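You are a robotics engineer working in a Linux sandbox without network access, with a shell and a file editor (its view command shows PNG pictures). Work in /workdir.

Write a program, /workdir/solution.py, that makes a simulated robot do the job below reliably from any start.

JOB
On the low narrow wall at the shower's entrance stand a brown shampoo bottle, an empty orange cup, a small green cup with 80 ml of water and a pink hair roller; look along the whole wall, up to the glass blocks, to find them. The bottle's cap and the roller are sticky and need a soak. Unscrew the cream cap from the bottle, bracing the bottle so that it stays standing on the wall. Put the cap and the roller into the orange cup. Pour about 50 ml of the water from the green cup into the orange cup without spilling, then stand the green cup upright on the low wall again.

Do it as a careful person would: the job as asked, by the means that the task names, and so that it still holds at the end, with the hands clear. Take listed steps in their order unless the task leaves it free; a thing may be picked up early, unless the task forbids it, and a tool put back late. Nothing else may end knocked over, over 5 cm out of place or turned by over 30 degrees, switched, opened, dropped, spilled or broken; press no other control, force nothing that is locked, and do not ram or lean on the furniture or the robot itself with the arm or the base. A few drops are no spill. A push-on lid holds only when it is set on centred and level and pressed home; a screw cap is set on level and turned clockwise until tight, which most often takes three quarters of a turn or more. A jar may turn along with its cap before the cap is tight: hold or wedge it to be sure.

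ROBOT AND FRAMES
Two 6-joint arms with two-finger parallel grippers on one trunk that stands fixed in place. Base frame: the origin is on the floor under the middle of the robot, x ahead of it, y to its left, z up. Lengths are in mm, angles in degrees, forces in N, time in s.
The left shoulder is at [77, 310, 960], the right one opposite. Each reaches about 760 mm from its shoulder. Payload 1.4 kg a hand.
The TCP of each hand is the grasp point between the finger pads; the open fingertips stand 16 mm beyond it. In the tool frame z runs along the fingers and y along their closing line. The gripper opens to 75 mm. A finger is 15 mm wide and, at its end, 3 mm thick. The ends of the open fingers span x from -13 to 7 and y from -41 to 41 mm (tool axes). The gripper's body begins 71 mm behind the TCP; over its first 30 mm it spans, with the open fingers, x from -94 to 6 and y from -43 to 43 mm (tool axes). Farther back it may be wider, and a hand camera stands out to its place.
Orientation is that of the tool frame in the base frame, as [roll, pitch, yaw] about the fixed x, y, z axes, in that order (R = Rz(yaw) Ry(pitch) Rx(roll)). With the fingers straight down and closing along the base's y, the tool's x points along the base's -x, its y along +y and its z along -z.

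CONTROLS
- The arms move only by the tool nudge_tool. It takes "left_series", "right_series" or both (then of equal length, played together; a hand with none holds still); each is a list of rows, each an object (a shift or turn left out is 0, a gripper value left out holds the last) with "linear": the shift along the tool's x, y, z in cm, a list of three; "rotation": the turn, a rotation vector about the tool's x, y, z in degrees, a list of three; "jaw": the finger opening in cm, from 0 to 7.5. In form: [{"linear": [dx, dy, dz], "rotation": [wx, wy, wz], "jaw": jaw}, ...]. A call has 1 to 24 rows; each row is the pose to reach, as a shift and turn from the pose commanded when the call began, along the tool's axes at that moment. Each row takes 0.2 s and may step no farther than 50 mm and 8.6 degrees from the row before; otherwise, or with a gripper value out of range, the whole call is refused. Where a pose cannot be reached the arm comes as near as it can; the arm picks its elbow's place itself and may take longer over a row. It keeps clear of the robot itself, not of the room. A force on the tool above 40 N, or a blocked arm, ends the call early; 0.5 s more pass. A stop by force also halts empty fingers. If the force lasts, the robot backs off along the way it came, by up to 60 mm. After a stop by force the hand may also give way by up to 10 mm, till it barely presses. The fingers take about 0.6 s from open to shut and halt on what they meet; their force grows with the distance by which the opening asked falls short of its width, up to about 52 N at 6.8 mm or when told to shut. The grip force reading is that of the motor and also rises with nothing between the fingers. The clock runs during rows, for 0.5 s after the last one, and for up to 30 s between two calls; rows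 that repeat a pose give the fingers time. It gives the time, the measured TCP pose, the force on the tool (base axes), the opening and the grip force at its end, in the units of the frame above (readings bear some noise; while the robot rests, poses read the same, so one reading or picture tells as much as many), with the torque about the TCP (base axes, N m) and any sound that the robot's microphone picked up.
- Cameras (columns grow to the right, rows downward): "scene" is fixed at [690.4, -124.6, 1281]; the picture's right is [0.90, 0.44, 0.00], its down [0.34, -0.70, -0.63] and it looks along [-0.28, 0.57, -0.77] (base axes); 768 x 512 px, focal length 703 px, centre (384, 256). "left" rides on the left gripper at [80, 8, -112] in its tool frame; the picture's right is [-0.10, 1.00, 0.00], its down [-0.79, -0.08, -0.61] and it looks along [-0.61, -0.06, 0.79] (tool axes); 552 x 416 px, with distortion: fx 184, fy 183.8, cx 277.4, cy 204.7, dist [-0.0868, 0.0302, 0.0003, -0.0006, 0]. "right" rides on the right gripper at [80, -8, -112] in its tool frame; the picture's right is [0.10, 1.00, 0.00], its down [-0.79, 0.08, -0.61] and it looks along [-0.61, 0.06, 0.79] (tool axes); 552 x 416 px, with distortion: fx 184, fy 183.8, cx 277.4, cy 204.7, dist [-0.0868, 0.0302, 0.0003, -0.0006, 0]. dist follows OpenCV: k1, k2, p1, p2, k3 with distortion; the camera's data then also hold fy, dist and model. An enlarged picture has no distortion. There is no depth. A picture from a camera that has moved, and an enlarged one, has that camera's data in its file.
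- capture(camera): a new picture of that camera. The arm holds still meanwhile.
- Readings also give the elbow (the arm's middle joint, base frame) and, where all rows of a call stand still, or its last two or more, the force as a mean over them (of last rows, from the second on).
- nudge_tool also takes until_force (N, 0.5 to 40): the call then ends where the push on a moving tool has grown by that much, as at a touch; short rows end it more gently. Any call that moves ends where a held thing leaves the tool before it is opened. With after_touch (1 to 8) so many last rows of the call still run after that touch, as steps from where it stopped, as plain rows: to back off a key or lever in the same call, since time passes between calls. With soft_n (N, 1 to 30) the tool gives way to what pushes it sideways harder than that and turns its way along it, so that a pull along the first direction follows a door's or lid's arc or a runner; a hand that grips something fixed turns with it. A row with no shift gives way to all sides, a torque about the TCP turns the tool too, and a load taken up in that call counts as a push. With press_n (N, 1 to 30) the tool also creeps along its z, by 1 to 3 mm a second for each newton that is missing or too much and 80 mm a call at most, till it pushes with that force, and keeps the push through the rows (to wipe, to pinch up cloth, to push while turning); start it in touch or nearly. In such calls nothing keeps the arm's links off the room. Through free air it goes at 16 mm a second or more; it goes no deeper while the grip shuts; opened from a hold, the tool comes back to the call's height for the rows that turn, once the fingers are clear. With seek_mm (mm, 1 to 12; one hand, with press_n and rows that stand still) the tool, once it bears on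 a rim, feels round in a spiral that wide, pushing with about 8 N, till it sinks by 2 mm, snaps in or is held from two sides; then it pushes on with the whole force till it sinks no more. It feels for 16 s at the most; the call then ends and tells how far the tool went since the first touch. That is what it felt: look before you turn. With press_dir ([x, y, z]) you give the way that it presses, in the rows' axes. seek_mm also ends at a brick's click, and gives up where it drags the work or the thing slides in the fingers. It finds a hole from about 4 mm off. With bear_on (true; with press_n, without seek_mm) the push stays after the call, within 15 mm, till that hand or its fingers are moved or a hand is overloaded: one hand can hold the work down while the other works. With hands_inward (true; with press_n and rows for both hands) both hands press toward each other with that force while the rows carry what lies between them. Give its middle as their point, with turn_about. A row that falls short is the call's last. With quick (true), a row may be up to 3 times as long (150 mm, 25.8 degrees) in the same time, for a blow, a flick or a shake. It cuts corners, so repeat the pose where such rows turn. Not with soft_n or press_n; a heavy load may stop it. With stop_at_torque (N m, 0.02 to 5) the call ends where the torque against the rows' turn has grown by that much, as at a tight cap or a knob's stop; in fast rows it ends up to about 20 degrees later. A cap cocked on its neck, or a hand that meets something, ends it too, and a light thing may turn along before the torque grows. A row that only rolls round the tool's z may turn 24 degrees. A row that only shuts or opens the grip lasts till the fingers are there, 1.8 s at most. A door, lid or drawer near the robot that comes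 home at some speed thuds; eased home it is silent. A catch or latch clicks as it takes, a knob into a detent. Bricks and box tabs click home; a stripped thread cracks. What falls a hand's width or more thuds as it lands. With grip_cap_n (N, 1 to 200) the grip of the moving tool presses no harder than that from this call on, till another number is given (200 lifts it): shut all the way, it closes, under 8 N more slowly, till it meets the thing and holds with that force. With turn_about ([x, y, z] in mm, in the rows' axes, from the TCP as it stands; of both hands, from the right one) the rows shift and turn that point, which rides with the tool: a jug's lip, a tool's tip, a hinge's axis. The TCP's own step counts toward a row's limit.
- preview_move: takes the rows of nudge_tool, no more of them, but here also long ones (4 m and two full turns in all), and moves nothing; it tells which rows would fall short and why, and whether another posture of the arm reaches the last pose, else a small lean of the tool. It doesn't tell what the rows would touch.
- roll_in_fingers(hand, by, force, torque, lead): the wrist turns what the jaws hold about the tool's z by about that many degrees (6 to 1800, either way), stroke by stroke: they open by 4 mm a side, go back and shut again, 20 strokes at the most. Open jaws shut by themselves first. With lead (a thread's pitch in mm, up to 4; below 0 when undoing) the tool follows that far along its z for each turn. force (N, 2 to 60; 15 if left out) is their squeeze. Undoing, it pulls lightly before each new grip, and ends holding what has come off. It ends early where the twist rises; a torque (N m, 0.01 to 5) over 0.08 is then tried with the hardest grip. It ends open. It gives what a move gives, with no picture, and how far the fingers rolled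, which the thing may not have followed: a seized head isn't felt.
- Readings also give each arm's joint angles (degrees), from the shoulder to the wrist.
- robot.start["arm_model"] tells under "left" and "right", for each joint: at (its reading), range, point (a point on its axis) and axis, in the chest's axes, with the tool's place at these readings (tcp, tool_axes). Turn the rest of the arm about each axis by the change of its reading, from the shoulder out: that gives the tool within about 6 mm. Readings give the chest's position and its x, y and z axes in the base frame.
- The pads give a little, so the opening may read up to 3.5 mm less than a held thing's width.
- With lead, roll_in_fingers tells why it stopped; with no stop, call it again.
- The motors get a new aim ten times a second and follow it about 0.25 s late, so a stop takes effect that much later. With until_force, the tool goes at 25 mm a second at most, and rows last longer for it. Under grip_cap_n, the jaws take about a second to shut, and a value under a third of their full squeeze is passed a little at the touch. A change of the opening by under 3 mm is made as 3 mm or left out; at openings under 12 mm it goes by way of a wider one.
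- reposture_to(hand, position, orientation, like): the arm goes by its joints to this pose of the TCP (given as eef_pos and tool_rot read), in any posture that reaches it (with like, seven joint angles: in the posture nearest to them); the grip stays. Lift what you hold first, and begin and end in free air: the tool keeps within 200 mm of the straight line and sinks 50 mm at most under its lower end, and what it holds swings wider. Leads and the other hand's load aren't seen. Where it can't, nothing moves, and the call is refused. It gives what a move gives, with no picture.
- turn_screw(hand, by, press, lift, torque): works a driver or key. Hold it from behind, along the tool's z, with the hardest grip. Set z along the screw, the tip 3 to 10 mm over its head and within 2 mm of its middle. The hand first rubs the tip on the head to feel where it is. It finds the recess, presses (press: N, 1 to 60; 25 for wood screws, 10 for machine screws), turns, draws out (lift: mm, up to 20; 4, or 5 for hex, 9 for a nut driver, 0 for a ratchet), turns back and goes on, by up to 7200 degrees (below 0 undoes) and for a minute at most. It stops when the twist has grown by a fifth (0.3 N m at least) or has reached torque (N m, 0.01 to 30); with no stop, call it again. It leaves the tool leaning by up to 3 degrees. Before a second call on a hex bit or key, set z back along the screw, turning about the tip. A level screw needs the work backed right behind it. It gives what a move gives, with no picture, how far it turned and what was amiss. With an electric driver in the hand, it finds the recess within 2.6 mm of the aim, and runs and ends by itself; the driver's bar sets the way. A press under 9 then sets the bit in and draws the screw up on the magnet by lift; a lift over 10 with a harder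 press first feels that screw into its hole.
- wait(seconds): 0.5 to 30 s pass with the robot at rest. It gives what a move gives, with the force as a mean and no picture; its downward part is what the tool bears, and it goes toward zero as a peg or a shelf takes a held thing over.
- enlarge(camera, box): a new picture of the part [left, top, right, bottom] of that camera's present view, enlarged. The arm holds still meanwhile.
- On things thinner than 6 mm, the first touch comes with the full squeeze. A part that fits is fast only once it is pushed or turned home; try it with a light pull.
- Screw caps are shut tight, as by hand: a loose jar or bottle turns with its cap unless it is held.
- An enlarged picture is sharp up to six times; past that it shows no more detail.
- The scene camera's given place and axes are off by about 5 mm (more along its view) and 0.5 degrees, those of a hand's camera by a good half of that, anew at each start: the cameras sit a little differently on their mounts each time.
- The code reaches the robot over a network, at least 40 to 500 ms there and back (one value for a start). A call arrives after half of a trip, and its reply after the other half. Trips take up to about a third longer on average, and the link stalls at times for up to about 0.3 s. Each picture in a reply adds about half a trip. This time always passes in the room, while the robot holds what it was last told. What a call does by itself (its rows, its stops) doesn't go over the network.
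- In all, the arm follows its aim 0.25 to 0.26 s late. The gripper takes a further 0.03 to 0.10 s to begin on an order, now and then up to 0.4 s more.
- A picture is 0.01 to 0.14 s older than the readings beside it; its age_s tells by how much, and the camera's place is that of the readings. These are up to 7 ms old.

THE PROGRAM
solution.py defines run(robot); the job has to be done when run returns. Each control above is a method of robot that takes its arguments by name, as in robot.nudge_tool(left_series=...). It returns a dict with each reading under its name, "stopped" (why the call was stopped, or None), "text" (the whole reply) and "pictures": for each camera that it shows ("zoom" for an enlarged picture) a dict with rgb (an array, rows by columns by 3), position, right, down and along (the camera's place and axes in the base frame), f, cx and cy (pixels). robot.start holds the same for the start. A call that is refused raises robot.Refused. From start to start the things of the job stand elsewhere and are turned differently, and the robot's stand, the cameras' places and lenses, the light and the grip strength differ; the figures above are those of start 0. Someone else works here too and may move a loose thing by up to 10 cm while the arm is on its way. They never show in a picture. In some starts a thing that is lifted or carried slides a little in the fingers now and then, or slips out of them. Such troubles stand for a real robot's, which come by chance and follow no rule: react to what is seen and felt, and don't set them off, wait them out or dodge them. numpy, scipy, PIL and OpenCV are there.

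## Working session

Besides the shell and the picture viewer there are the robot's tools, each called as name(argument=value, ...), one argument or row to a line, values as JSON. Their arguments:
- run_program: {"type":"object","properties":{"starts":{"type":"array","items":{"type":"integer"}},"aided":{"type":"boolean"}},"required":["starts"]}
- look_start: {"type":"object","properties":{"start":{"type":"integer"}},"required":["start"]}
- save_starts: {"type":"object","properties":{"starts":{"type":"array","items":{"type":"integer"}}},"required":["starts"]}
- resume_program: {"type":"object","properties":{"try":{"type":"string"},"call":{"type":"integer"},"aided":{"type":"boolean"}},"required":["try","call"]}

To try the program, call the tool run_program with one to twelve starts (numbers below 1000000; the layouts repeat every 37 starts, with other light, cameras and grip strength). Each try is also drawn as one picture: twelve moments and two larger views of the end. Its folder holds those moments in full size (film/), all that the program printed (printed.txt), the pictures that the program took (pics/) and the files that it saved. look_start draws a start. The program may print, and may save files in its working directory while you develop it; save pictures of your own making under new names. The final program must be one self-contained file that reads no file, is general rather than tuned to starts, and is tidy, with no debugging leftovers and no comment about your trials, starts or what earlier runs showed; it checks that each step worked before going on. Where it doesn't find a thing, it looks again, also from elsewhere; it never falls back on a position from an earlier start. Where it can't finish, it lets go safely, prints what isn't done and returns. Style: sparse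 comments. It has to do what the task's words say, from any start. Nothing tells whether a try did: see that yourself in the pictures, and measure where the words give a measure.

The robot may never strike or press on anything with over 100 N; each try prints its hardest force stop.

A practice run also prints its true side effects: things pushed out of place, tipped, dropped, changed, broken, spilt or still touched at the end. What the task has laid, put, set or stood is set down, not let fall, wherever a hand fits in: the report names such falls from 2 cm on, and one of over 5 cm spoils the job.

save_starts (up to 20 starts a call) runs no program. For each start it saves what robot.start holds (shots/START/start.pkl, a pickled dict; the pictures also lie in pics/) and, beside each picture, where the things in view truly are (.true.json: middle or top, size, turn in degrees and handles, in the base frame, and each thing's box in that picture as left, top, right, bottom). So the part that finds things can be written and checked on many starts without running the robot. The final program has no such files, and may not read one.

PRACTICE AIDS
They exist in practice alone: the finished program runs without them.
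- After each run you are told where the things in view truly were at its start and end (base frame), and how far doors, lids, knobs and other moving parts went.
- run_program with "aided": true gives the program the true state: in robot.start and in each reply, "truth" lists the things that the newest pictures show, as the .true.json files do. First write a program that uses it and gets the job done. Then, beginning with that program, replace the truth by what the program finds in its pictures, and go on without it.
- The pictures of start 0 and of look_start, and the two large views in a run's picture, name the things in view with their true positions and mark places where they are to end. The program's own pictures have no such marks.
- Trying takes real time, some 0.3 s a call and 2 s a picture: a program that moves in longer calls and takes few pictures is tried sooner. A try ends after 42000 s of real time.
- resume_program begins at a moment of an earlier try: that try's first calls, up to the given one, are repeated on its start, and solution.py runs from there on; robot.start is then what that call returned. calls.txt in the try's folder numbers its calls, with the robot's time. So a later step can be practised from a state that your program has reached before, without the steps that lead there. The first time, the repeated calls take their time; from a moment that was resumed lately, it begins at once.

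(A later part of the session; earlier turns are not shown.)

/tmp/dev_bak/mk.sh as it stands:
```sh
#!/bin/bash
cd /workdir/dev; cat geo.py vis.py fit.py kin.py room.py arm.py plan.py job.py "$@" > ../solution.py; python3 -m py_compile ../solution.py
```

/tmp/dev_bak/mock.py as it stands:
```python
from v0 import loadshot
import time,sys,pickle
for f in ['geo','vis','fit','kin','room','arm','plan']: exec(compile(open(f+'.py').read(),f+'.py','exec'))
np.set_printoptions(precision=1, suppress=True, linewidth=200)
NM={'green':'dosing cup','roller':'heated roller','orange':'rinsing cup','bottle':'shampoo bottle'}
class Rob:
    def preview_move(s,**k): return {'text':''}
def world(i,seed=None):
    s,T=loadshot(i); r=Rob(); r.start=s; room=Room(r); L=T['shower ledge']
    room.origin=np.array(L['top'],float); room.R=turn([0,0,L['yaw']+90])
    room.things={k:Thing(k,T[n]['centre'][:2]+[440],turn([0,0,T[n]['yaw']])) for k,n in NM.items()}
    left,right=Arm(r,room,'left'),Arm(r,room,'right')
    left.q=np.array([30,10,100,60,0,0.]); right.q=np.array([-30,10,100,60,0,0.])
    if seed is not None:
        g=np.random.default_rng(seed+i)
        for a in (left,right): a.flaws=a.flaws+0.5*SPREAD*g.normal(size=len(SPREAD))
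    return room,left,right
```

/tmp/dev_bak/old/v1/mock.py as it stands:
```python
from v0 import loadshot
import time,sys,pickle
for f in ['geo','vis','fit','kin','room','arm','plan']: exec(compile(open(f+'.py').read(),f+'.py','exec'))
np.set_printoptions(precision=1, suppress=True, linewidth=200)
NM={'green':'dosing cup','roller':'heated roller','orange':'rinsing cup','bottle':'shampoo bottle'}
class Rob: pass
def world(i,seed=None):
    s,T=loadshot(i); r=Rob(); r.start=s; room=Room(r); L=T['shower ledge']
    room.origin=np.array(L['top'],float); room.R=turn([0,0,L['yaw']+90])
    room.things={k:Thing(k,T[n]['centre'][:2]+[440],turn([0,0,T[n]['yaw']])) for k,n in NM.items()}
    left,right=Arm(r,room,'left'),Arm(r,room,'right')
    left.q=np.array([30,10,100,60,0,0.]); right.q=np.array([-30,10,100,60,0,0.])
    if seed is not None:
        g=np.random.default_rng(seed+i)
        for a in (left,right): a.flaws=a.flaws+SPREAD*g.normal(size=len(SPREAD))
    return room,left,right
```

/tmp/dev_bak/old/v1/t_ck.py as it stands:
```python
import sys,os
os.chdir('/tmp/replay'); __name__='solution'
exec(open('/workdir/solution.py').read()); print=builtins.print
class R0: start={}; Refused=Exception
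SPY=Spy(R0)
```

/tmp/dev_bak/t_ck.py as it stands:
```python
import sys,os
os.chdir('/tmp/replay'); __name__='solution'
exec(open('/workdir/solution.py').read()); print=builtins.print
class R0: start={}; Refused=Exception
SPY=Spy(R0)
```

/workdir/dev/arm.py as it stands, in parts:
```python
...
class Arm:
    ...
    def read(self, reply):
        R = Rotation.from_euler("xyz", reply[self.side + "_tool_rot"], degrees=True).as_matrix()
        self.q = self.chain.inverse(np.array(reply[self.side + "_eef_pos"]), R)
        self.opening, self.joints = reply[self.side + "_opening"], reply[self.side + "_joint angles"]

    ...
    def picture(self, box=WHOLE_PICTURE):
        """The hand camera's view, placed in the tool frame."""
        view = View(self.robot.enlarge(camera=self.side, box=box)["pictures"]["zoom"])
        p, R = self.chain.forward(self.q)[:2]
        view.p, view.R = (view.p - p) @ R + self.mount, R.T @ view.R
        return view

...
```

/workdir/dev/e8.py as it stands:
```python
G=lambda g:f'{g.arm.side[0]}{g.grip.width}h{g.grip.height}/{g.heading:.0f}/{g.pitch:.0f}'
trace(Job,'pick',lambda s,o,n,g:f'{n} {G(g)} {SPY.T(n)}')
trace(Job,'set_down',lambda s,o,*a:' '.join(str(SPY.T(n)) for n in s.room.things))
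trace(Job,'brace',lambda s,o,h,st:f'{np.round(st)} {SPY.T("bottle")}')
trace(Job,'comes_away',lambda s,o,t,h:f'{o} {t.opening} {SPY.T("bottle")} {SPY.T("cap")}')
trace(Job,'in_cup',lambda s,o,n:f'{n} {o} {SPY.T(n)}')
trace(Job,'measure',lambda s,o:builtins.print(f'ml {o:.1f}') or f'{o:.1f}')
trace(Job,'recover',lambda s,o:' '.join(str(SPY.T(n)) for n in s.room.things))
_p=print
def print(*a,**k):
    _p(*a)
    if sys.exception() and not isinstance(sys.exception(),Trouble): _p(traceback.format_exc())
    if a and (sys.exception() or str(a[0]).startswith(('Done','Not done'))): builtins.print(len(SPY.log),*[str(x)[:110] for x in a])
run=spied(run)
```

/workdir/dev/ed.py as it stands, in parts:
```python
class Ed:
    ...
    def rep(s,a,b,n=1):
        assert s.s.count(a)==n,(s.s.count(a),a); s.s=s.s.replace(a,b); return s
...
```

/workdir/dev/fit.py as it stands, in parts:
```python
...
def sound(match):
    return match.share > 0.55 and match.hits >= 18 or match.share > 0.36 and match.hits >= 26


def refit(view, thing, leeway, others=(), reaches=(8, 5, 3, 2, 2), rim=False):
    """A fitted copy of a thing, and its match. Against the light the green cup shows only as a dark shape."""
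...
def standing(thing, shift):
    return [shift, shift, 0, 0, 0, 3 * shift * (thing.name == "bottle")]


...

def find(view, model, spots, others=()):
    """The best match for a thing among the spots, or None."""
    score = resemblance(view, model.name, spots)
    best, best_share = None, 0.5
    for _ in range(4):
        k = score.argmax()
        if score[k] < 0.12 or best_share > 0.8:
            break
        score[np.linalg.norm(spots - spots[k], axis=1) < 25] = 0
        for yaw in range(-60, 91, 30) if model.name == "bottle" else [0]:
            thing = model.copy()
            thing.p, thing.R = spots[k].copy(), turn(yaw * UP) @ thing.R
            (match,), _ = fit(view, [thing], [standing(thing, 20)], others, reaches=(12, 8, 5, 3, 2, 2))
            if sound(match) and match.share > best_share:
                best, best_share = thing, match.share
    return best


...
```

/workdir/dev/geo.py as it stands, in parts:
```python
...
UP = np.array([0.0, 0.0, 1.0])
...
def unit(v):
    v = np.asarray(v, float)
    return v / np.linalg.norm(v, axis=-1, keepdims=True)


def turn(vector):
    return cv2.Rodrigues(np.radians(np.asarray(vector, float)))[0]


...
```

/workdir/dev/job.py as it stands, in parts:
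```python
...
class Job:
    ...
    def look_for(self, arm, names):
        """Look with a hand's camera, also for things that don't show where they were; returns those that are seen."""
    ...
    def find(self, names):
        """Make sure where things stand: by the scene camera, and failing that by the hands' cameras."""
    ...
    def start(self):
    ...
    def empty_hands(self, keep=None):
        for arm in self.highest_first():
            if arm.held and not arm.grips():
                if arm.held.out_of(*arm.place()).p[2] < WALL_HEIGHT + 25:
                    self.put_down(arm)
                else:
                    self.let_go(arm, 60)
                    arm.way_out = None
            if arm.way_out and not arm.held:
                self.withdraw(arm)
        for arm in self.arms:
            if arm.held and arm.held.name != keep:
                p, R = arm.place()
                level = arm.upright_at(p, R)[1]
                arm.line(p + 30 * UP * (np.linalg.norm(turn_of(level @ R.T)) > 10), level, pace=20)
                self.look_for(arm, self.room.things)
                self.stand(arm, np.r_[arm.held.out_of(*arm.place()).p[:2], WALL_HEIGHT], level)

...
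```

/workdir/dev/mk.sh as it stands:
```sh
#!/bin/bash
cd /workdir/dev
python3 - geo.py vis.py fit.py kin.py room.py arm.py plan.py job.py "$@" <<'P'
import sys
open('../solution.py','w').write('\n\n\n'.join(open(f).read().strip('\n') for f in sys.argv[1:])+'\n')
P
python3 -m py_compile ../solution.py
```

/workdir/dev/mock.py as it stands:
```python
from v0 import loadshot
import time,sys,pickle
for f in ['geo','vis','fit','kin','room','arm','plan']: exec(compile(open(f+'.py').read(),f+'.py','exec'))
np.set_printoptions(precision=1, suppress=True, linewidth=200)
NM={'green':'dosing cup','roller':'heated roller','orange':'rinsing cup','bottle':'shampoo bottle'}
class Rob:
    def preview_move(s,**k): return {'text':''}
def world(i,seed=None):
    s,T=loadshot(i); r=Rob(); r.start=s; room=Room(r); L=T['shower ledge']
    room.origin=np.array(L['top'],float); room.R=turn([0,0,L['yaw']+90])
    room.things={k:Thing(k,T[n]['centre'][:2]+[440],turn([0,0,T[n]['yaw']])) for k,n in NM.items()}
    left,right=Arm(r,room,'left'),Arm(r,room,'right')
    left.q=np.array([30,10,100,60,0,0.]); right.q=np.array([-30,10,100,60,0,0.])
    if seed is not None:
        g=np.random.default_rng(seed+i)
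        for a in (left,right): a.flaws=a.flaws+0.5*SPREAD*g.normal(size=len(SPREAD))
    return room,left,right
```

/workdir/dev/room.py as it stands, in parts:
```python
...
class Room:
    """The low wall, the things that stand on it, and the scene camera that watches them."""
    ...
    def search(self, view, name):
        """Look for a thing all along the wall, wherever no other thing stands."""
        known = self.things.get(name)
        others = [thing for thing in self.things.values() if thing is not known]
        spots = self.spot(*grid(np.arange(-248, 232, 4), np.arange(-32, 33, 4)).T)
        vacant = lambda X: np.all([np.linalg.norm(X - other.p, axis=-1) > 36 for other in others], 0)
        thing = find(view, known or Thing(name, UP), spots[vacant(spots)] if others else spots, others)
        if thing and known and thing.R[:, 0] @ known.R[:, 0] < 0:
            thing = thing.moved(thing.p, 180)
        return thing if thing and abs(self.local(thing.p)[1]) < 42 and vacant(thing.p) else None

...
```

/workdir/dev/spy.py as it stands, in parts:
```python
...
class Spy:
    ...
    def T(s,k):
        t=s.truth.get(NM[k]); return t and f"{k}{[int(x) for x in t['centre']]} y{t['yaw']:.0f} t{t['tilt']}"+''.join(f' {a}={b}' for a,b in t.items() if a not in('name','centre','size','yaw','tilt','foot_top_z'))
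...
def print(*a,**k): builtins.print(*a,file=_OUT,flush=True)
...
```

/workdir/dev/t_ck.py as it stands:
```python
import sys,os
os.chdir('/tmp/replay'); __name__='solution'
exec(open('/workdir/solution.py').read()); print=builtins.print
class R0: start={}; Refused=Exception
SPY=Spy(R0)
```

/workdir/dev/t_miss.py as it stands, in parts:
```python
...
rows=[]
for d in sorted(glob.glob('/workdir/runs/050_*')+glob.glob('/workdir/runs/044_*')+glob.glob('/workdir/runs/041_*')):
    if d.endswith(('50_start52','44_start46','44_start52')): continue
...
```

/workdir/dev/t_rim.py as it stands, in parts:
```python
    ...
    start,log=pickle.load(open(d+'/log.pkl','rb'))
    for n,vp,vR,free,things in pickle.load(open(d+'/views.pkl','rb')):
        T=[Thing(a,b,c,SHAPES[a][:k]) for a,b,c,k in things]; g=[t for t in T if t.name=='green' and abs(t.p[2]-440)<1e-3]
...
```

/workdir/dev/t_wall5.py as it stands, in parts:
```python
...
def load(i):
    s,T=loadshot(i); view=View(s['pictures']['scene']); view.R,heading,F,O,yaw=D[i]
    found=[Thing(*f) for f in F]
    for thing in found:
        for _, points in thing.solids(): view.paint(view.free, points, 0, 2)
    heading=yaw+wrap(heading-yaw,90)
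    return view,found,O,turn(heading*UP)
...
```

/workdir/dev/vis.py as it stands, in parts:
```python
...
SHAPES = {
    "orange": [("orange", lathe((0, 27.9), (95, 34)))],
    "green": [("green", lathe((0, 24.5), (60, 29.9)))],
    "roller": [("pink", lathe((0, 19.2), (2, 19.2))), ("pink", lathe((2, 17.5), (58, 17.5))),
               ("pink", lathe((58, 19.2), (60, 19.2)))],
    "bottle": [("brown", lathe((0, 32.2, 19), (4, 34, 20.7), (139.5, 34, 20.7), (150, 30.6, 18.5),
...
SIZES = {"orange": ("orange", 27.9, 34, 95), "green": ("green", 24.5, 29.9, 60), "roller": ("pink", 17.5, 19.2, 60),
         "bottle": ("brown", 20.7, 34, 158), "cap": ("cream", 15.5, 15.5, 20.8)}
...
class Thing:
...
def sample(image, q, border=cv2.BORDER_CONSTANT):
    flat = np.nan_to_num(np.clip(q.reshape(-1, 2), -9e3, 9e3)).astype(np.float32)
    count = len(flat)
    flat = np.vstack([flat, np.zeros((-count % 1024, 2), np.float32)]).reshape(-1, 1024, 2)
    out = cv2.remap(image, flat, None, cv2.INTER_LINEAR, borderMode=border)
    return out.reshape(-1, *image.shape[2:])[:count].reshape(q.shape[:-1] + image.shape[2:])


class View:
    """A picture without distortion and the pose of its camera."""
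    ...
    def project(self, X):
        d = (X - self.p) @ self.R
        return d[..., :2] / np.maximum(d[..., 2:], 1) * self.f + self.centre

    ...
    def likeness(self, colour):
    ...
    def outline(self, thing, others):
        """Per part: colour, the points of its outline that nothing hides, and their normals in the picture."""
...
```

```bash
cd /workdir/runs/052_start52; cut -c1-230 trace.txt | head -40
```

```text
[1 672s cpu0.0] l line [395.9 105.3 587.7] miss [ 0.8  2.6 -0.5  0.2 -0.   0.2]
[2 674s cpu0.0] l line [392.3  88.2 587.7] miss [ 2.6  0.3  1.7 -0.1 -0.3 -0. ]
[3] MISS [  9.5 -12.2  36.3]
[4 680s cpu0.0] l back_off [388.   87.8 582.1]
T something holds the left arm back
after [388.   87.8 582.1] [-0.3 -0.5 -0.   0.  -0.3 -0.3] orange[361, 56, 488] y-127 t0 green[385, 85, 580] y80 t1
[6 682s cpu0.3]  survey unseen {'orange'} moved 
[7 684s cpu0.0] l line [388.1  87.8 582.1] miss [-0.6 -0.1  0.8  0.1  0.  -0.2]
[8 684s] l look held 0.77/115 [-7.4 -0.1 31.3] [ 11.4  -0.3 -56.2] o1.00/1 b0.98/108 vague 1.3 jump [ 0.2 -0.3  1.  -0.1  0.  -0. ] things 0.0 1.3
[10] MISS [ 22.5 -21.5  58.8]
[11 693s cpu0.0] l back_off [379.1  89.1 575.7]
Blocked: something holds the left arm back
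[13 695s cpu0.2]  survey unseen {'orange'} moved 
[14 696s cpu0.0] l line [379.3  89.1 576. ] miss [-2.2  0.  -1.1  0.3  0.1 -0.2]
[15 696s] l look held 0.67/100 [-13.5  -0.2  16.8] [ 18.8   0.  -54.1] o0.00/0 b0.97/107 vague 1.3 jump [-0.4 -0.1  0.5 -0.1  0.1  0. ] things 0.0 0.9
[17] MISS [ 18.  -22.3  65.3]
[18 705s cpu0.0] l back_off [377.5  88.1 575.3]
Blocked: something holds the left arm back
[20 707s cpu0.3]  survey unseen {'orange'} moved 
[21 709s cpu0.0] l line [377.4  88.  575.3] miss [ 0.7  0.4  0.5  0.3 -0.4 -0. ]
[22 709s] l look held 0.56/93 [-13.   -0.3   9.3] [ 22.    0.2 -52.9] o0.00/0 b0.94/103 vague 1.3 jump [ 0.3 -0.2  0.3 -0.1 -0.  -0. ] things 0.0 0.9
NoWay: there is no clear way for the left arm
[24 712s cpu0.2]  survey unseen {'orange'} moved 
[25 713s cpu0.0] l line [378.6  88.3 576.1] miss [ 0.5  0.1 -0.8  0.1  0.1 -0.3]
[26 713s] l look held 0.74/122 [-15.1  -0.5   6.7] [ 24.5   0.3 -51.8] o1.00/51 b0.99/97 vague 1.2 jump [ 0.  -0.  -0.5  0.  -0.   0. ] things 0.4 0.1
NoWay: there is no clear way for the left arm
[28 716s cpu0.2]  survey unseen {'orange'} moved 
[29 718s cpu0.0] l line [379.3  88.4 575. ] miss [ 0.9 -0.9 -0.6  0.2 -0.3 -0.3]
[30 718s] l look held 0.75/119 [-16.4  -0.8   6.6] [ 25.7   0.3 -51.2] o0.96/49 b1.00/92 vague 1.2 jump [-0.1  0.1 -0.1 -0.  -0.   0. ] things 0.3 0.8
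NoWay: there is no clear way for the left arm
[32 720s cpu0.2]  survey unseen {'orange'} moved 
[33 722s cpu0.0] l line [380.1  87.6 574.3] miss [ 0.4  0.2 -0.2  0.  -0.1 -0. ]
[34 722s] l look held 0.77/125 [-17.   -0.8   6.6] [ 26.1   0.4 -51. ] o0.96/49 b1.00/88 vague 1.2 jump [ 0.  -0.1 -0.2 -0.   0.   0. ] things 0.1 0.1
NoWay: there is no clear way for the left arm
[36 724s cpu0.2]  survey unseen {'orange'} moved 
[37 725s cpu0.0] l line [380.5  87.9 573.8] miss [ 0.9 -0.3  0.1  0.1 -0.3  0.2]
[38 725s] l look held 0.79/128 [-16.8  -1.2   6.6] [ 26.    1.1 -51. ] o1.00/51 b0.98/85 vague 1.2 jump [ 0.1  0.1 -0.2 -0.  -0.  -0. ] things 0.2 0.5
NoWay: there is no clear way for the left arm
[40 728s cpu0.2]  survey unseen {'orange'} moved 
[41 729s cpu0.0] l line [381.8  87.2 573.5] miss [-1.   0.8 -0.6 -0.3  0.5  0.3]
```

```bash
cd /workdir/dev; cat > t_ext.py <<'E'
import glob,pickle,sys,numpy as np,os
n=0
for d in sorted(glob.glob('/workdir/runs/0*')):
    if not os.path.exists(d+'/log.pkl') or (sys.argv[1:] and d.split('/')[-1][:3] not in sys.argv[1:]): continue
    try: start,log=pickle.load(open(d+'/log.pkl','rb'))
    except Exception: continue
    if len(log)<250 or start.get('t',0)>0: continue
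    n+=1; T={}; out=[]; closed={'left':False,'right':False}; P={}
    for i,(nm,kw,o) in enumerate(log):
        for s in closed:
            if s+'_eef_pos' in o: P[s]=np.array(o[s+'_eef_pos'])
        for t in o.get('truth',[]) or []:
            k=t['name']; c=np.array(t['centre']) if 'centre' in t else None
            if c is None or 'washing' in k or 'cap' in k: continue
            if k in T and np.linalg.norm((c-T[k])[:2])>4 and all(np.linalg.norm(p-c)>(130 if 'bottle' in k else 75) for p in P.values()): out.append(f'{i+1} t{o.get("t")} {k} {(c-T[k]).tolist()} hand {min(np.linalg.norm(p-c) for p in P.values()):.0f}')
            T[k]=c
    if out: print(d.split('/')[-1],out[:5])
print(n)
E
python3 t_ext.py
```

```text
013_start3 ['314 t471.9 heated roller [-5.0, 2.0, -1.0] hand 111']
031_start18 ['322 t485.0 shampoo bottle [41.0, -112.0, -472.0] hand 592']
038_start0 ['96 t152.1 heated roller [2.0, -30.0, 0.0] hand 89', '512 t785.6 rinsing cup [-217.0, 515.0, -677.0] hand 913', '512 t785.6 heated roller [-273.0, 501.0, -699.0] hand 938']
038_start33 ['52 t94.2 heated roller [-30.0, 2.0, 0.0] hand 91']
040_start11 ['499 t853.9 heated roller [4.0, -3.0, 0.0] hand 86']
040_start26 ['452 t745.9 heated roller [-5.0, 2.0, 0.0] hand 91']
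040_start6 ['500 t813.1 heated roller [1.0, 4.0, 0.0] hand 94']
041_start0 ['567 t830.7 heated roller [6.0, 1.0, 1.0] hand 85']
041_start1 ['335 t484.5 heated roller [4.0, -1.0, 0.0] hand 90']
041_start17 ['420 t656.3 heated roller [1.0, 5.0, 0.0] hand 91']
041_start20 ['328 t537.0 heated roller [45.0, 26.0, 0.0] hand 102', '329 tNone heated roller [10.0, 6.0, 0.0] hand 109']
041_start33 ['508 t752.5 heated roller [7.0, 1.0, 0.0] hand 102']
041_start34 ['491 t810.9 heated roller [-6.0, -5.0, 0.0] hand 96']
041_start35 ['368 t607.4 heated roller [17.0, 47.0, 0.0] hand 99']
044_start41 ['45 t96.6 heated roller [-31.0, -2.0, 0.0] hand 89']
044_start52 ['48 t94.8 heated roller [2.0, -54.0, 0.0] hand 99', '49 tNone heated roller [0.0, -5.0, 0.0] hand 101', '50 t96.8 heated roller [0.0, -8.0, 0.0] hand 106', '430 t673.4 dosing cup [232.0, 211.0, -419.0] hand 573', '431 t675.1 dosing cup [-171.0, -213.0, 0.0] hand 483']
044_start56 ['458 t730.6 heated roller [0.0, 5.0, 0.0] hand 89']
044_start59 ['445 t763.3 heated roller [-10.0, 1.0, 0.0] hand 94']
044_start76 ['436 t666.8 heated roller [4.0, 12.0, 0.0] hand 90']
050_start46 ['470 t881.8 heated roller [2.0, 4.0, 0.0] hand 80']
050_start52 ['564 t822.2 rinsing cup [1.0, -8.0, 0.0] hand 88', '564 t822.2 heated roller [5.0, -20.0, 0.0] hand 96']
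050_start62 ['441 t580.3 heated roller [-3.0, -8.0, 1.0] hand 89']
050_start68 ['446 t722.1 heated roller [-4.0, -4.0, 1.0] hand 86']
050_start69 ['376 t562.7 heated roller [8.0, -3.0, 0.0] hand 83']
050_start70 ['523 t811.2 heated roller [8.0, 9.0, 0.0] hand 92']
52
```

```bash
cd /workdir/dev; cat > t_hs.py <<'E'
import sys,pickle,glob
from mock import *
def res2(view, name, spots):
    colour, narrow, wide, height = SIZES[name]
    side = unit(np.cross(UP, spots - view.p))[:, None]
    rise = np.array([0.05, 0.25, 0.5, 0.85, 0.93])[:, None] * height * UP
    like = view.likeness(colour)
    seen = lambda across: sample(like, view.project(spots[:, None] + rise + across * side))
    inside = sum(seen(k * narrow) for k in (-0.85, -0.4, 0.4, 0.85)) / 4
    if name == "bottle":
        inside[:, 1:3] = inside[:, [0, 3]]
    levels = inside - 0.4 * (seen(wide + 7) + seen(-wide - 7))
    score = np.maximum(levels.mean(1), 0.7*levels[:,3:].mean(1))
    if name == "bottle":
        score += 0.2 * sample(view.likeness("cream"), view.project(spots + 178 * UP)) * (inside.mean(1) > 0.1)
    return score
res1=resemblance; S=collections.defaultdict(list)
exec(open('t_ck.py').read().replace("os.chdir('/tmp/replay');","")) if 0 else None
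for d in sorted(glob.glob('/workdir/runs/050_*'))[int(sys.argv[1])::2]:
    if d.endswith('52'): continue
    start,log=pickle.load(open(d+'/log.pkl','rb')); V=pickle.load(open(d+'/views.pkl','rb'))
    Lg=[t for t in start['truth'] if t['name']=='shower ledge'][0]
    room=Room(None); room.R=turn([0,0,Lg['yaw']+90]); room.origin=np.array(Lg['top'],float)
    for n,vp,vR,free,things in V[8::2]:
        T=[Thing(a,b,c,SHAPES[a][:k]) for a,b,c,k in things]; T=[t for t in T if abs(t.p[2]-440)<1e-3]
        p=dict(list(log[n-1][2]['pictures'].values())[0]); p['rgb']=cv2.imdecode(p['rgb'],1); view=View(p); view.p,view.R=vp,vR
        view.free=np.unpackbits(free)[:view.free.size].reshape(view.free.shape).astype(np.float32)
        room.things={t.name:t for t in T}
        for t in T:
            m=refit(view,t,standing(t,2),T,(5,3,2,2))[1]; vis=sound(m) and m.share>.6
            r=[]
            for resemblance in res1,res2:
                f=room.search(view,t.name); r+=[f is not None and np.linalg.norm(f.p-t.p)<6, f is not None and np.linalg.norm(f.p-t.p)>=6]
                if r[-1]: print(d[-7:],n,t.name,'false',np.linalg.norm(f.p-t.p).round(),resemblance.__name__,m)
            S[t.name,bool(vis)].append(r)
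for k in sorted(S): print(k,len(S[k]),np.sum(S[k],0))
E
(python3 t_hs.py 0 > /tmp/h0.txt 2>&1 & python3 t_hs.py 1 > /tmp/h1.txt 2>&1; wait); cat /tmp/h0.txt /tmp/h1.txt | cut -c1-150
```

```text
start46 136 bottle false 20.0 resemblance Match(share=0.6081081081081081, hits=45, total=74)
start46 136 bottle false 20.0 res2 Match(share=0.6081081081081081, hits=45, total=74)
start46 149 bottle false 22.0 resemblance Match(share=0.5833333333333334, hits=35, total=60)
start46 149 bottle false 22.0 res2 Match(share=0.5833333333333334, hits=35, total=60)
start46 157 bottle false 15.0 resemblance Match(share=1.0, hits=67, total=67)
start46 157 bottle false 15.0 res2 Match(share=1.0, hits=67, total=67)
start46 506 bottle false 11.0 resemblance Match(share=0.9482758620689655, hits=55, total=58)
start46 506 bottle false 11.0 res2 Match(share=0.9482758620689655, hits=55, total=58)
start46 517 bottle false 33.0 resemblance Match(share=0.9565217391304348, hits=44, total=46)
start46 517 bottle false 33.0 res2 Match(share=0.9565217391304348, hits=44, total=46)
start46 524 bottle false 23.0 resemblance Match(share=0.5454545454545454, hits=30, total=55)
start46 524 bottle false 23.0 res2 Match(share=0.5454545454545454, hits=30, total=55)
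start60 100 bottle false 18.0 resemblance Match(share=0.5739130434782609, hits=66, total=115)
start60 100 bottle false 18.0 res2 Match(share=0.5739130434782609, hits=66, total=115)
start60 325 bottle false 18.0 resemblance Match(share=0.6, hits=36, total=60)
start60 325 bottle false 18.0 res2 Match(share=0.6, hits=36, total=60)
start60 353 bottle false 16.0 resemblance Match(share=0.75, hits=30, total=40)
start60 353 bottle false 16.0 res2 Match(share=0.75, hits=30, total=40)
start60 389 bottle false 27.0 resemblance Match(share=0.5901639344262295, hits=36, total=61)
start60 389 bottle false 27.0 res2 Match(share=0.5901639344262295, hits=36, total=61)
start62 113 bottle false 62.0 resemblance Match(share=0.8269230769230769, hits=43, total=52)
start62 113 bottle false 62.0 res2 Match(share=0.8269230769230769, hits=43, total=52)
start62 188 bottle false 49.0 resemblance Match(share=0.7033898305084746, hits=83, total=118)
start62 188 bottle false 49.0 res2 Match(share=0.7033898305084746, hits=83, total=118)
start62 408 bottle false 35.0 resemblance Match(share=1.0, hits=51, total=51)
start62 408 bottle false 35.0 res2 Match(share=1.0, hits=51, total=51)
start62 433 bottle false 29.0 resemblance Match(share=0.6578947368421053, hits=50, total=76)
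start62 433 bottle false 29.0 res2 Match(share=0.6578947368421053, hits=50, total=76)
start62 443 bottle false 28.0 resemblance Match(share=0.6493506493506493, hits=50, total=77)
start62 443 bottle false 28.0 res2 Match(share=0.6493506493506493, hits=50, total=77)
start62 453 bottle false 8.0 resemblance Match(share=1.0, hits=43, total=43)
start62 453 bottle false 8.0 res2 Match(share=1.0, hits=43, total=43)
start65 88 bottle false 11.0 resemblance Match(share=0.6724137931034483, hits=78, total=116)
start65 228 bottle false 46.0 resemblance Match(share=0.6024096385542169, hits=50, total=83)
start65 228 bottle false 46.0 res2 Match(share=0.6024096385542169, hits=50, total=83)
start65 359 bottle false 76.0 resemblance Match(share=0.49019607843137253, hits=25, total=51)
start65 359 bottle false 76.0 res2 Match(share=0.49019607843137253, hits=25, total=51)
start65 369 bottle false 65.0 resemblance Match(share=0.66, hits=33, total=50)
start65 369 bottle false 65.0 res2 Match(share=0.66, hits=33, total=50)
start65 386 bottle false 76.0 resemblance Match(share=0.5975609756097561, hits=49, total=82)
start65 386 bottle false 76.0 res2 Match(share=0.5975609756097561, hits=49, total=82)
start68 107 bottle false 23.0 resemblance Match(share=0.7941176470588235, hits=27, total=34)
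start68 107 bottle false 23.0 res2 Match(share=0.7941176470588235, hits=27, total=34)
start68 185 bottle false 87.0 resemblance Match(share=0.6239316239316239, hits=73, total=117)
start68 185 bottle false 87.0 res2 Match(share=0.6239316239316239, hits=73, total=117)
start68 489 bottle false 24.0 resemblance Match(share=0.7647058823529411, hits=26, total=34)
start68 489 bottle false 24.0 res2 Match(share=0.7647058823529411, hits=26, total=34)
start70 163 roller false 7.0 resemblance Match(share=0.6, hits=21, total=35)
start70 163 roller false 7.0 res2 Match(share=0.6, hits=21, total=35)
start70 252 bottle false 32.0 resemblance Match(share=0.6268656716417911, hits=84, total=134)
start70 252 bottle false 31.0 res2 Match(share=0.6268656716417911, hits=84, total=134)
start70 525 bottle false 10.0 resemblance Match(share=1.0, hits=49, total=49)
start70 525 bottle false 10.0 res2 Match(share=1.0, hits=49, total=49)
start70 544 bottle false 10.0 resemblance Match(share=0.7692307692307693, hits=30, total=39)
start70 544 bottle false 10.0 res2 Match(share=0.7692307692307693, hits=30, total=39)
start70 646 bottle false 29.0 resemblance Match(share=0.5666666666666667, hits=17, total=30)
start70 646 bottle false 29.0 res2 Match(share=0.5666666666666667, hits=17, total=30)
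('bottle', False) 98 [6 8 6 8]
('bottle', True) 104 [78 20 79 19]
('green', False) 104 [8 0 8 0]
('green', True) 88 [79  0 79  0]
('orange', False) 83 [4 0 4 0]
('orange', True) 126 [106   0 106   0]
('roller', False) 95 [0 1 0 1]
('roller', True) 44 [44  0 44  0]
start61 154 bottle false 24.0 resemblance Match(share=1.0, hits=40, total=40)
start61 154 bottle false 24.0 res2 Match(share=1.0, hits=40, total=40)
start61 226 bottle false 49.0 resemblance Match(share=0.5495495495495496, hits=61, total=111)
start61 226 bottle false 49.0 res2 Match(share=0.5495495495495496, hits=61, total=111)
start61 494 bottle false 17.0 resemblance Match(share=1.0, hits=40, total=40)
start61 494 bottle false 17.0 res2 Match(share=1.0, hits=40, total=40)
start61 518 bottle false 6.0 resemblance Match(share=1.0, hits=21, total=21)
start61 518 bottle false 6.0 res2 Match(share=1.0, hits=21, total=21)
start64 192 bottle false 24.0 resemblance Match(share=0.652542372881356, hits=77, total=118)
start64 192 bottle false 24.0 res2 Match(share=0.652542372881356, hits=77, total=118)
start64 435 bottle false 16.0 resemblance Match(share=0.967741935483871, hits=30, total=31)
start64 435 bottle false 16.0 res2 Match(share=0.967741935483871, hits=30, total=31)
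start67 93 bottle false 14.0 resemblance Match(share=0.5454545454545454, hits=30, total=55)
start67 93 bottle false 14.0 res2 Match(share=0.5454545454545454, hits=30, total=55)
start67 111 bottle false 29.0 resemblance Match(share=0.8636363636363636, hits=38, total=44)
start67 111 bottle false 29.0 res2 Match(share=0.8636363636363636, hits=38, total=44)
start67 455 bottle false 13.0 resemblance Match(share=0.5625, hits=27, total=48)
start67 455 bottle false 13.0 res2 Match(share=0.5625, hits=27, total=48)
start69 61 bottle false 7.0 resemblance Match(share=0.5142857142857142, hits=18, total=35)
start69 61 bottle false 7.0 res2 Match(share=0.5142857142857142, hits=18, total=35)
start69 129 bottle false 26.0 resemblance Match(share=0.6222222222222222, hits=84, total=135)
start69 129 bottle false 26.0 res2 Match(share=0.6222222222222222, hits=84, total=135)
start69 357 bottle false 9.0 resemblance Match(share=0.7575757575757576, hits=25, total=33)
start69 357 bottle false 9.0 res2 Match(share=0.7575757575757576, hits=25, total=33)
start73 132 bottle false 19.0 resemblance Match(share=0.0, hits=0, total=0)
start73 132 bottle false 19.0 res2 Match(share=0.0, hits=0, total=0)
start73 162 bottle false 19.0 resemblance Match(share=0.0, hits=0, total=0)
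start73 162 bottle false 19.0 res2 Match(share=0.0, hits=0, total=0)
start73 252 bottle false 12.0 resemblance Match(share=0.6837606837606838, hits=80, total=117)
start73 252 bottle false 12.0 res2 Match(share=0.6837606837606838, hits=80, total=117)
start73 586 bottle false 16.0 resemblance Match(share=1.0, hits=17, total=17)
start73 586 bottle false 16.0 res2 Match(share=1.0, hits=17, total=17)
start73 595 bottle false 10.0 resemblance Match(share=0.9032258064516129, hits=56, total=62)
start73 595 bottle false 10.0 res2 Match(share=0.9032258064516129, hits=56, total=62)
('bottle', False) 78 [5 7 5 7]
('bottle', True) 96 [80 10 80 10]
('green', False) 87 [9 0 9 0]
('green', True) 75 [69  0 69  0]
('orange', False) 63 [4 0 4 0]
('orange', True) 117 [97  0 97  0]
('roller', False) 94 [1 0 1 0]
('roller', True) 36 [36  0 36  0]
```

```bash
cd /workdir/dev; cat > /tmp/e.py <<'E'
from ed import Ed
with Ed('fit.py') as e:
    e.rep('''def find(view, model, spots, others=()):
    """The best match for a thing among the spots, or None."""''','''def find(view, model, spots, others, least=0.5):
    """The best match for a thing among the spots, or None if it has no more than that share of its outline."""''')
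    e.rep("best, best_share = None, 0.5","best, best_share = None, least")
with Ed('room.py') as e:
    e.rep('''        thing = find(view, known or Thing(name, UP), spots[vacant(spots)] if others else spots, others)
''','''        least = 0.7 if known and not all(arm.parked for arm in self.arms) else 0.5
        thing = find(view, known or Thing(name, UP), spots[vacant(spots)] if others else spots, others, least)
''')
with Ed('job.py') as e:
    e.rep("self.look_for(arm, self.room.things)","self.look_for(arm, self.missed & self.room.things.keys())")
with Ed('t_hs.py') as e:
    e.rep("room=Room(None);","room=Room(None); room.arms=[type('A',(),{'parked':False})];")
    e.rep("for resemblance in res1,res2:","for resemblance in res1,:")
E
PYTHONPATH=. python3 /tmp/e.py; (python3 t_hs.py 0 > /tmp/h0.txt 2>&1 & python3 t_hs.py 1 > /tmp/h1.txt 2>&1; wait); cat /tmp/h0.txt /tmp/h1.txt | cut -c1-150 | grep -v false; grep -c false /tmp/h0.txt /tmp/h1.txt; ./mk.sh spy.py e8.py
```

```text
('bottle', False) 98 [0 4]
('bottle', True) 104 [64 17]
('green', False) 104 [0 0]
('green', True) 88 [67  0]
('orange', False) 83 [0 0]
('orange', True) 126 [104   0]
('roller', False) 95 [0 0]
('roller', True) 44 [43  0]
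('bottle', False) 78 [0 2]
('bottle', True) 96 [69  8]
('green', False) 87 [0 0]
('green', True) 75 [57  0]
('orange', False) 63 [0 0]
('orange', True) 117 [91  0]
('roller', False) 94 [1 0]
('roller', True) 36 [35  0]
/tmp/h0.txt:21
/tmp/h1.txt:10
```

```bash
cd /workdir; ls; ls dev; wc -l dev/*.py solution.py; cat dev/mk.sh
```

```text
__pycache__
ana.py
dev
mont.py
pics
runs
shots
solution.py
start0
arm.py
base.py
e1.py
e10.py
e11.py
e12.py
e13.py
e14.py
e15.py
e16.py
e17.py
e18.py
e19.py
e2.py
e20.py
e3.py
e4.py
e5.py
e6.py
e7.py
e8.py
e9.py
ed.py
exp.txt
fit.py
flex.pkl
geo.py
held.pkl
job.py
kin.py
mk.sh
mock.py
old
ovl.py
pic.py
plan.py
replay.py
room.py
self3.pkl
self5.pkl
shapefit.py
sheet.py
spy.py
t1.py
t10.py
t11.py
t12.py
t2.py
t3.py
t33.py
t4.py
t5.py
t6.py
t7.py
t8.py
t9.py
t_all.py
t_arms.py
t_ax.py
t_br.py
t_ck.py
t_dbg.py
t_ext.py
t_find.py
t_flex.py
t_flex2.py
t_fric.py
t_hand.py
t_held.py
t_held2.py
t_hs.py
t_k.py
t_lay.py
t_miss.py
t_mock1.py
t_reach.py
t_reach2.py
t_rect.py
t_rel.py
t_rim.py
t_self.py
t_self2.py
t_self3.py
t_self4.py
t_tip.py
t_tip2.py
t_wall.py
t_wall2.py
t_wall3.py
t_wall4.py
t_wall5.py
t_wall6.py
t_wall7.py
t_wall8.py
t_wall9.py
t_water.py
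t_water2.py
v0.py
vis.py
   424 dev/arm.py
    61 dev/base.py
    30 dev/e1.py
    30 dev/e10.py
    13 dev/e11.py
    17 dev/e12.py
    23 dev/e13.py
    21 dev/e14.py
    12 dev/e15.py
    39 dev/e16.py
    24 dev/e17.py
    21 dev/e18.py
     9 dev/e19.py
    21 dev/e2.py
    17 dev/e20.py
    32 dev/e3.py
    66 dev/e4.py
    45 dev/e5.py
    24 dev/e6.py
    26 dev/e7.py
    14 dev/e8.py
    26 dev/e9.py
     9 dev/ed.py
   168 dev/fit.py
    77 dev/geo.py
   482 dev/job.py
   134 dev/kin.py
    17 dev/mock.py
    18 dev/ovl.py
     9 dev/pic.py
   374 dev/plan.py
    17 dev/replay.py
    94 dev/room.py
    40 dev/shapefit.py
    10 dev/sheet.py
    80 dev/spy.py
    23 dev/t1.py
     9 dev/t10.py
    12 dev/t11.py
    10 dev/t12.py
     3 dev/t2.py
    18 dev/t3.py
    18 dev/t33.py
    21 dev/t4.py
    20 dev/t5.py
     4 dev/t6.py
    16 dev/t7.py
    20 dev/t8.py
    39 dev/t9.py
    28 dev/t_all.py
    20 dev/t_arms.py
    12 dev/t_ax.py
     7 dev/t_br.py
     5 dev/t_ck.py
    36 dev/t_dbg.py
    18 dev/t_ext.py
    16 dev/t_find.py
    39 dev/t_flex.py
    32 dev/t_flex2.py
    22 dev/t_fric.py
    28 dev/t_hand.py
    24 dev/t_held.py
    19 dev/t_held2.py
    36 dev/t_hs.py
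    15 dev/t_k.py
    15 dev/t_lay.py
    22 dev/t_miss.py
    17 dev/t_mock1.py
    10 dev/t_reach.py
    11 dev/t_reach2.py
    11 dev/t_rect.py
    22 dev/t_rel.py
    15 dev/t_rim.py
    23 dev/t_self.py
    16 dev/t_self2.py
    22 dev/t_self3.py
    22 dev/t_self4.py
    19 dev/t_tip.py
    29 dev/t_tip2.py
    24 dev/t_wall.py
    25 dev/t_wall2.py
    19 dev/t_wall3.py
    19 dev/t_wall4.py
    27 dev/t_wall5.py
    36 dev/t_wall6.py
    22 dev/t_wall7.py
    29 dev/t_wall8.py
    18 dev/t_wall9.py
    15 dev/t_water.py
    12 dev/t_water2.py
    54 dev/v0.py
   227 dev/vis.py
  2090 solution.py
  5965 total
#!/bin/bash
cd /workdir/dev
python3 - geo.py vis.py fit.py kin.py room.py arm.py plan.py job.py "$@" <<'P'
import sys
open('../solution.py','w').write('\n\n\n'.join(open(f).read().strip('\n') for f in sys.argv[1:])+'\n')
P
python3 -m py_compile ../solution.py
```

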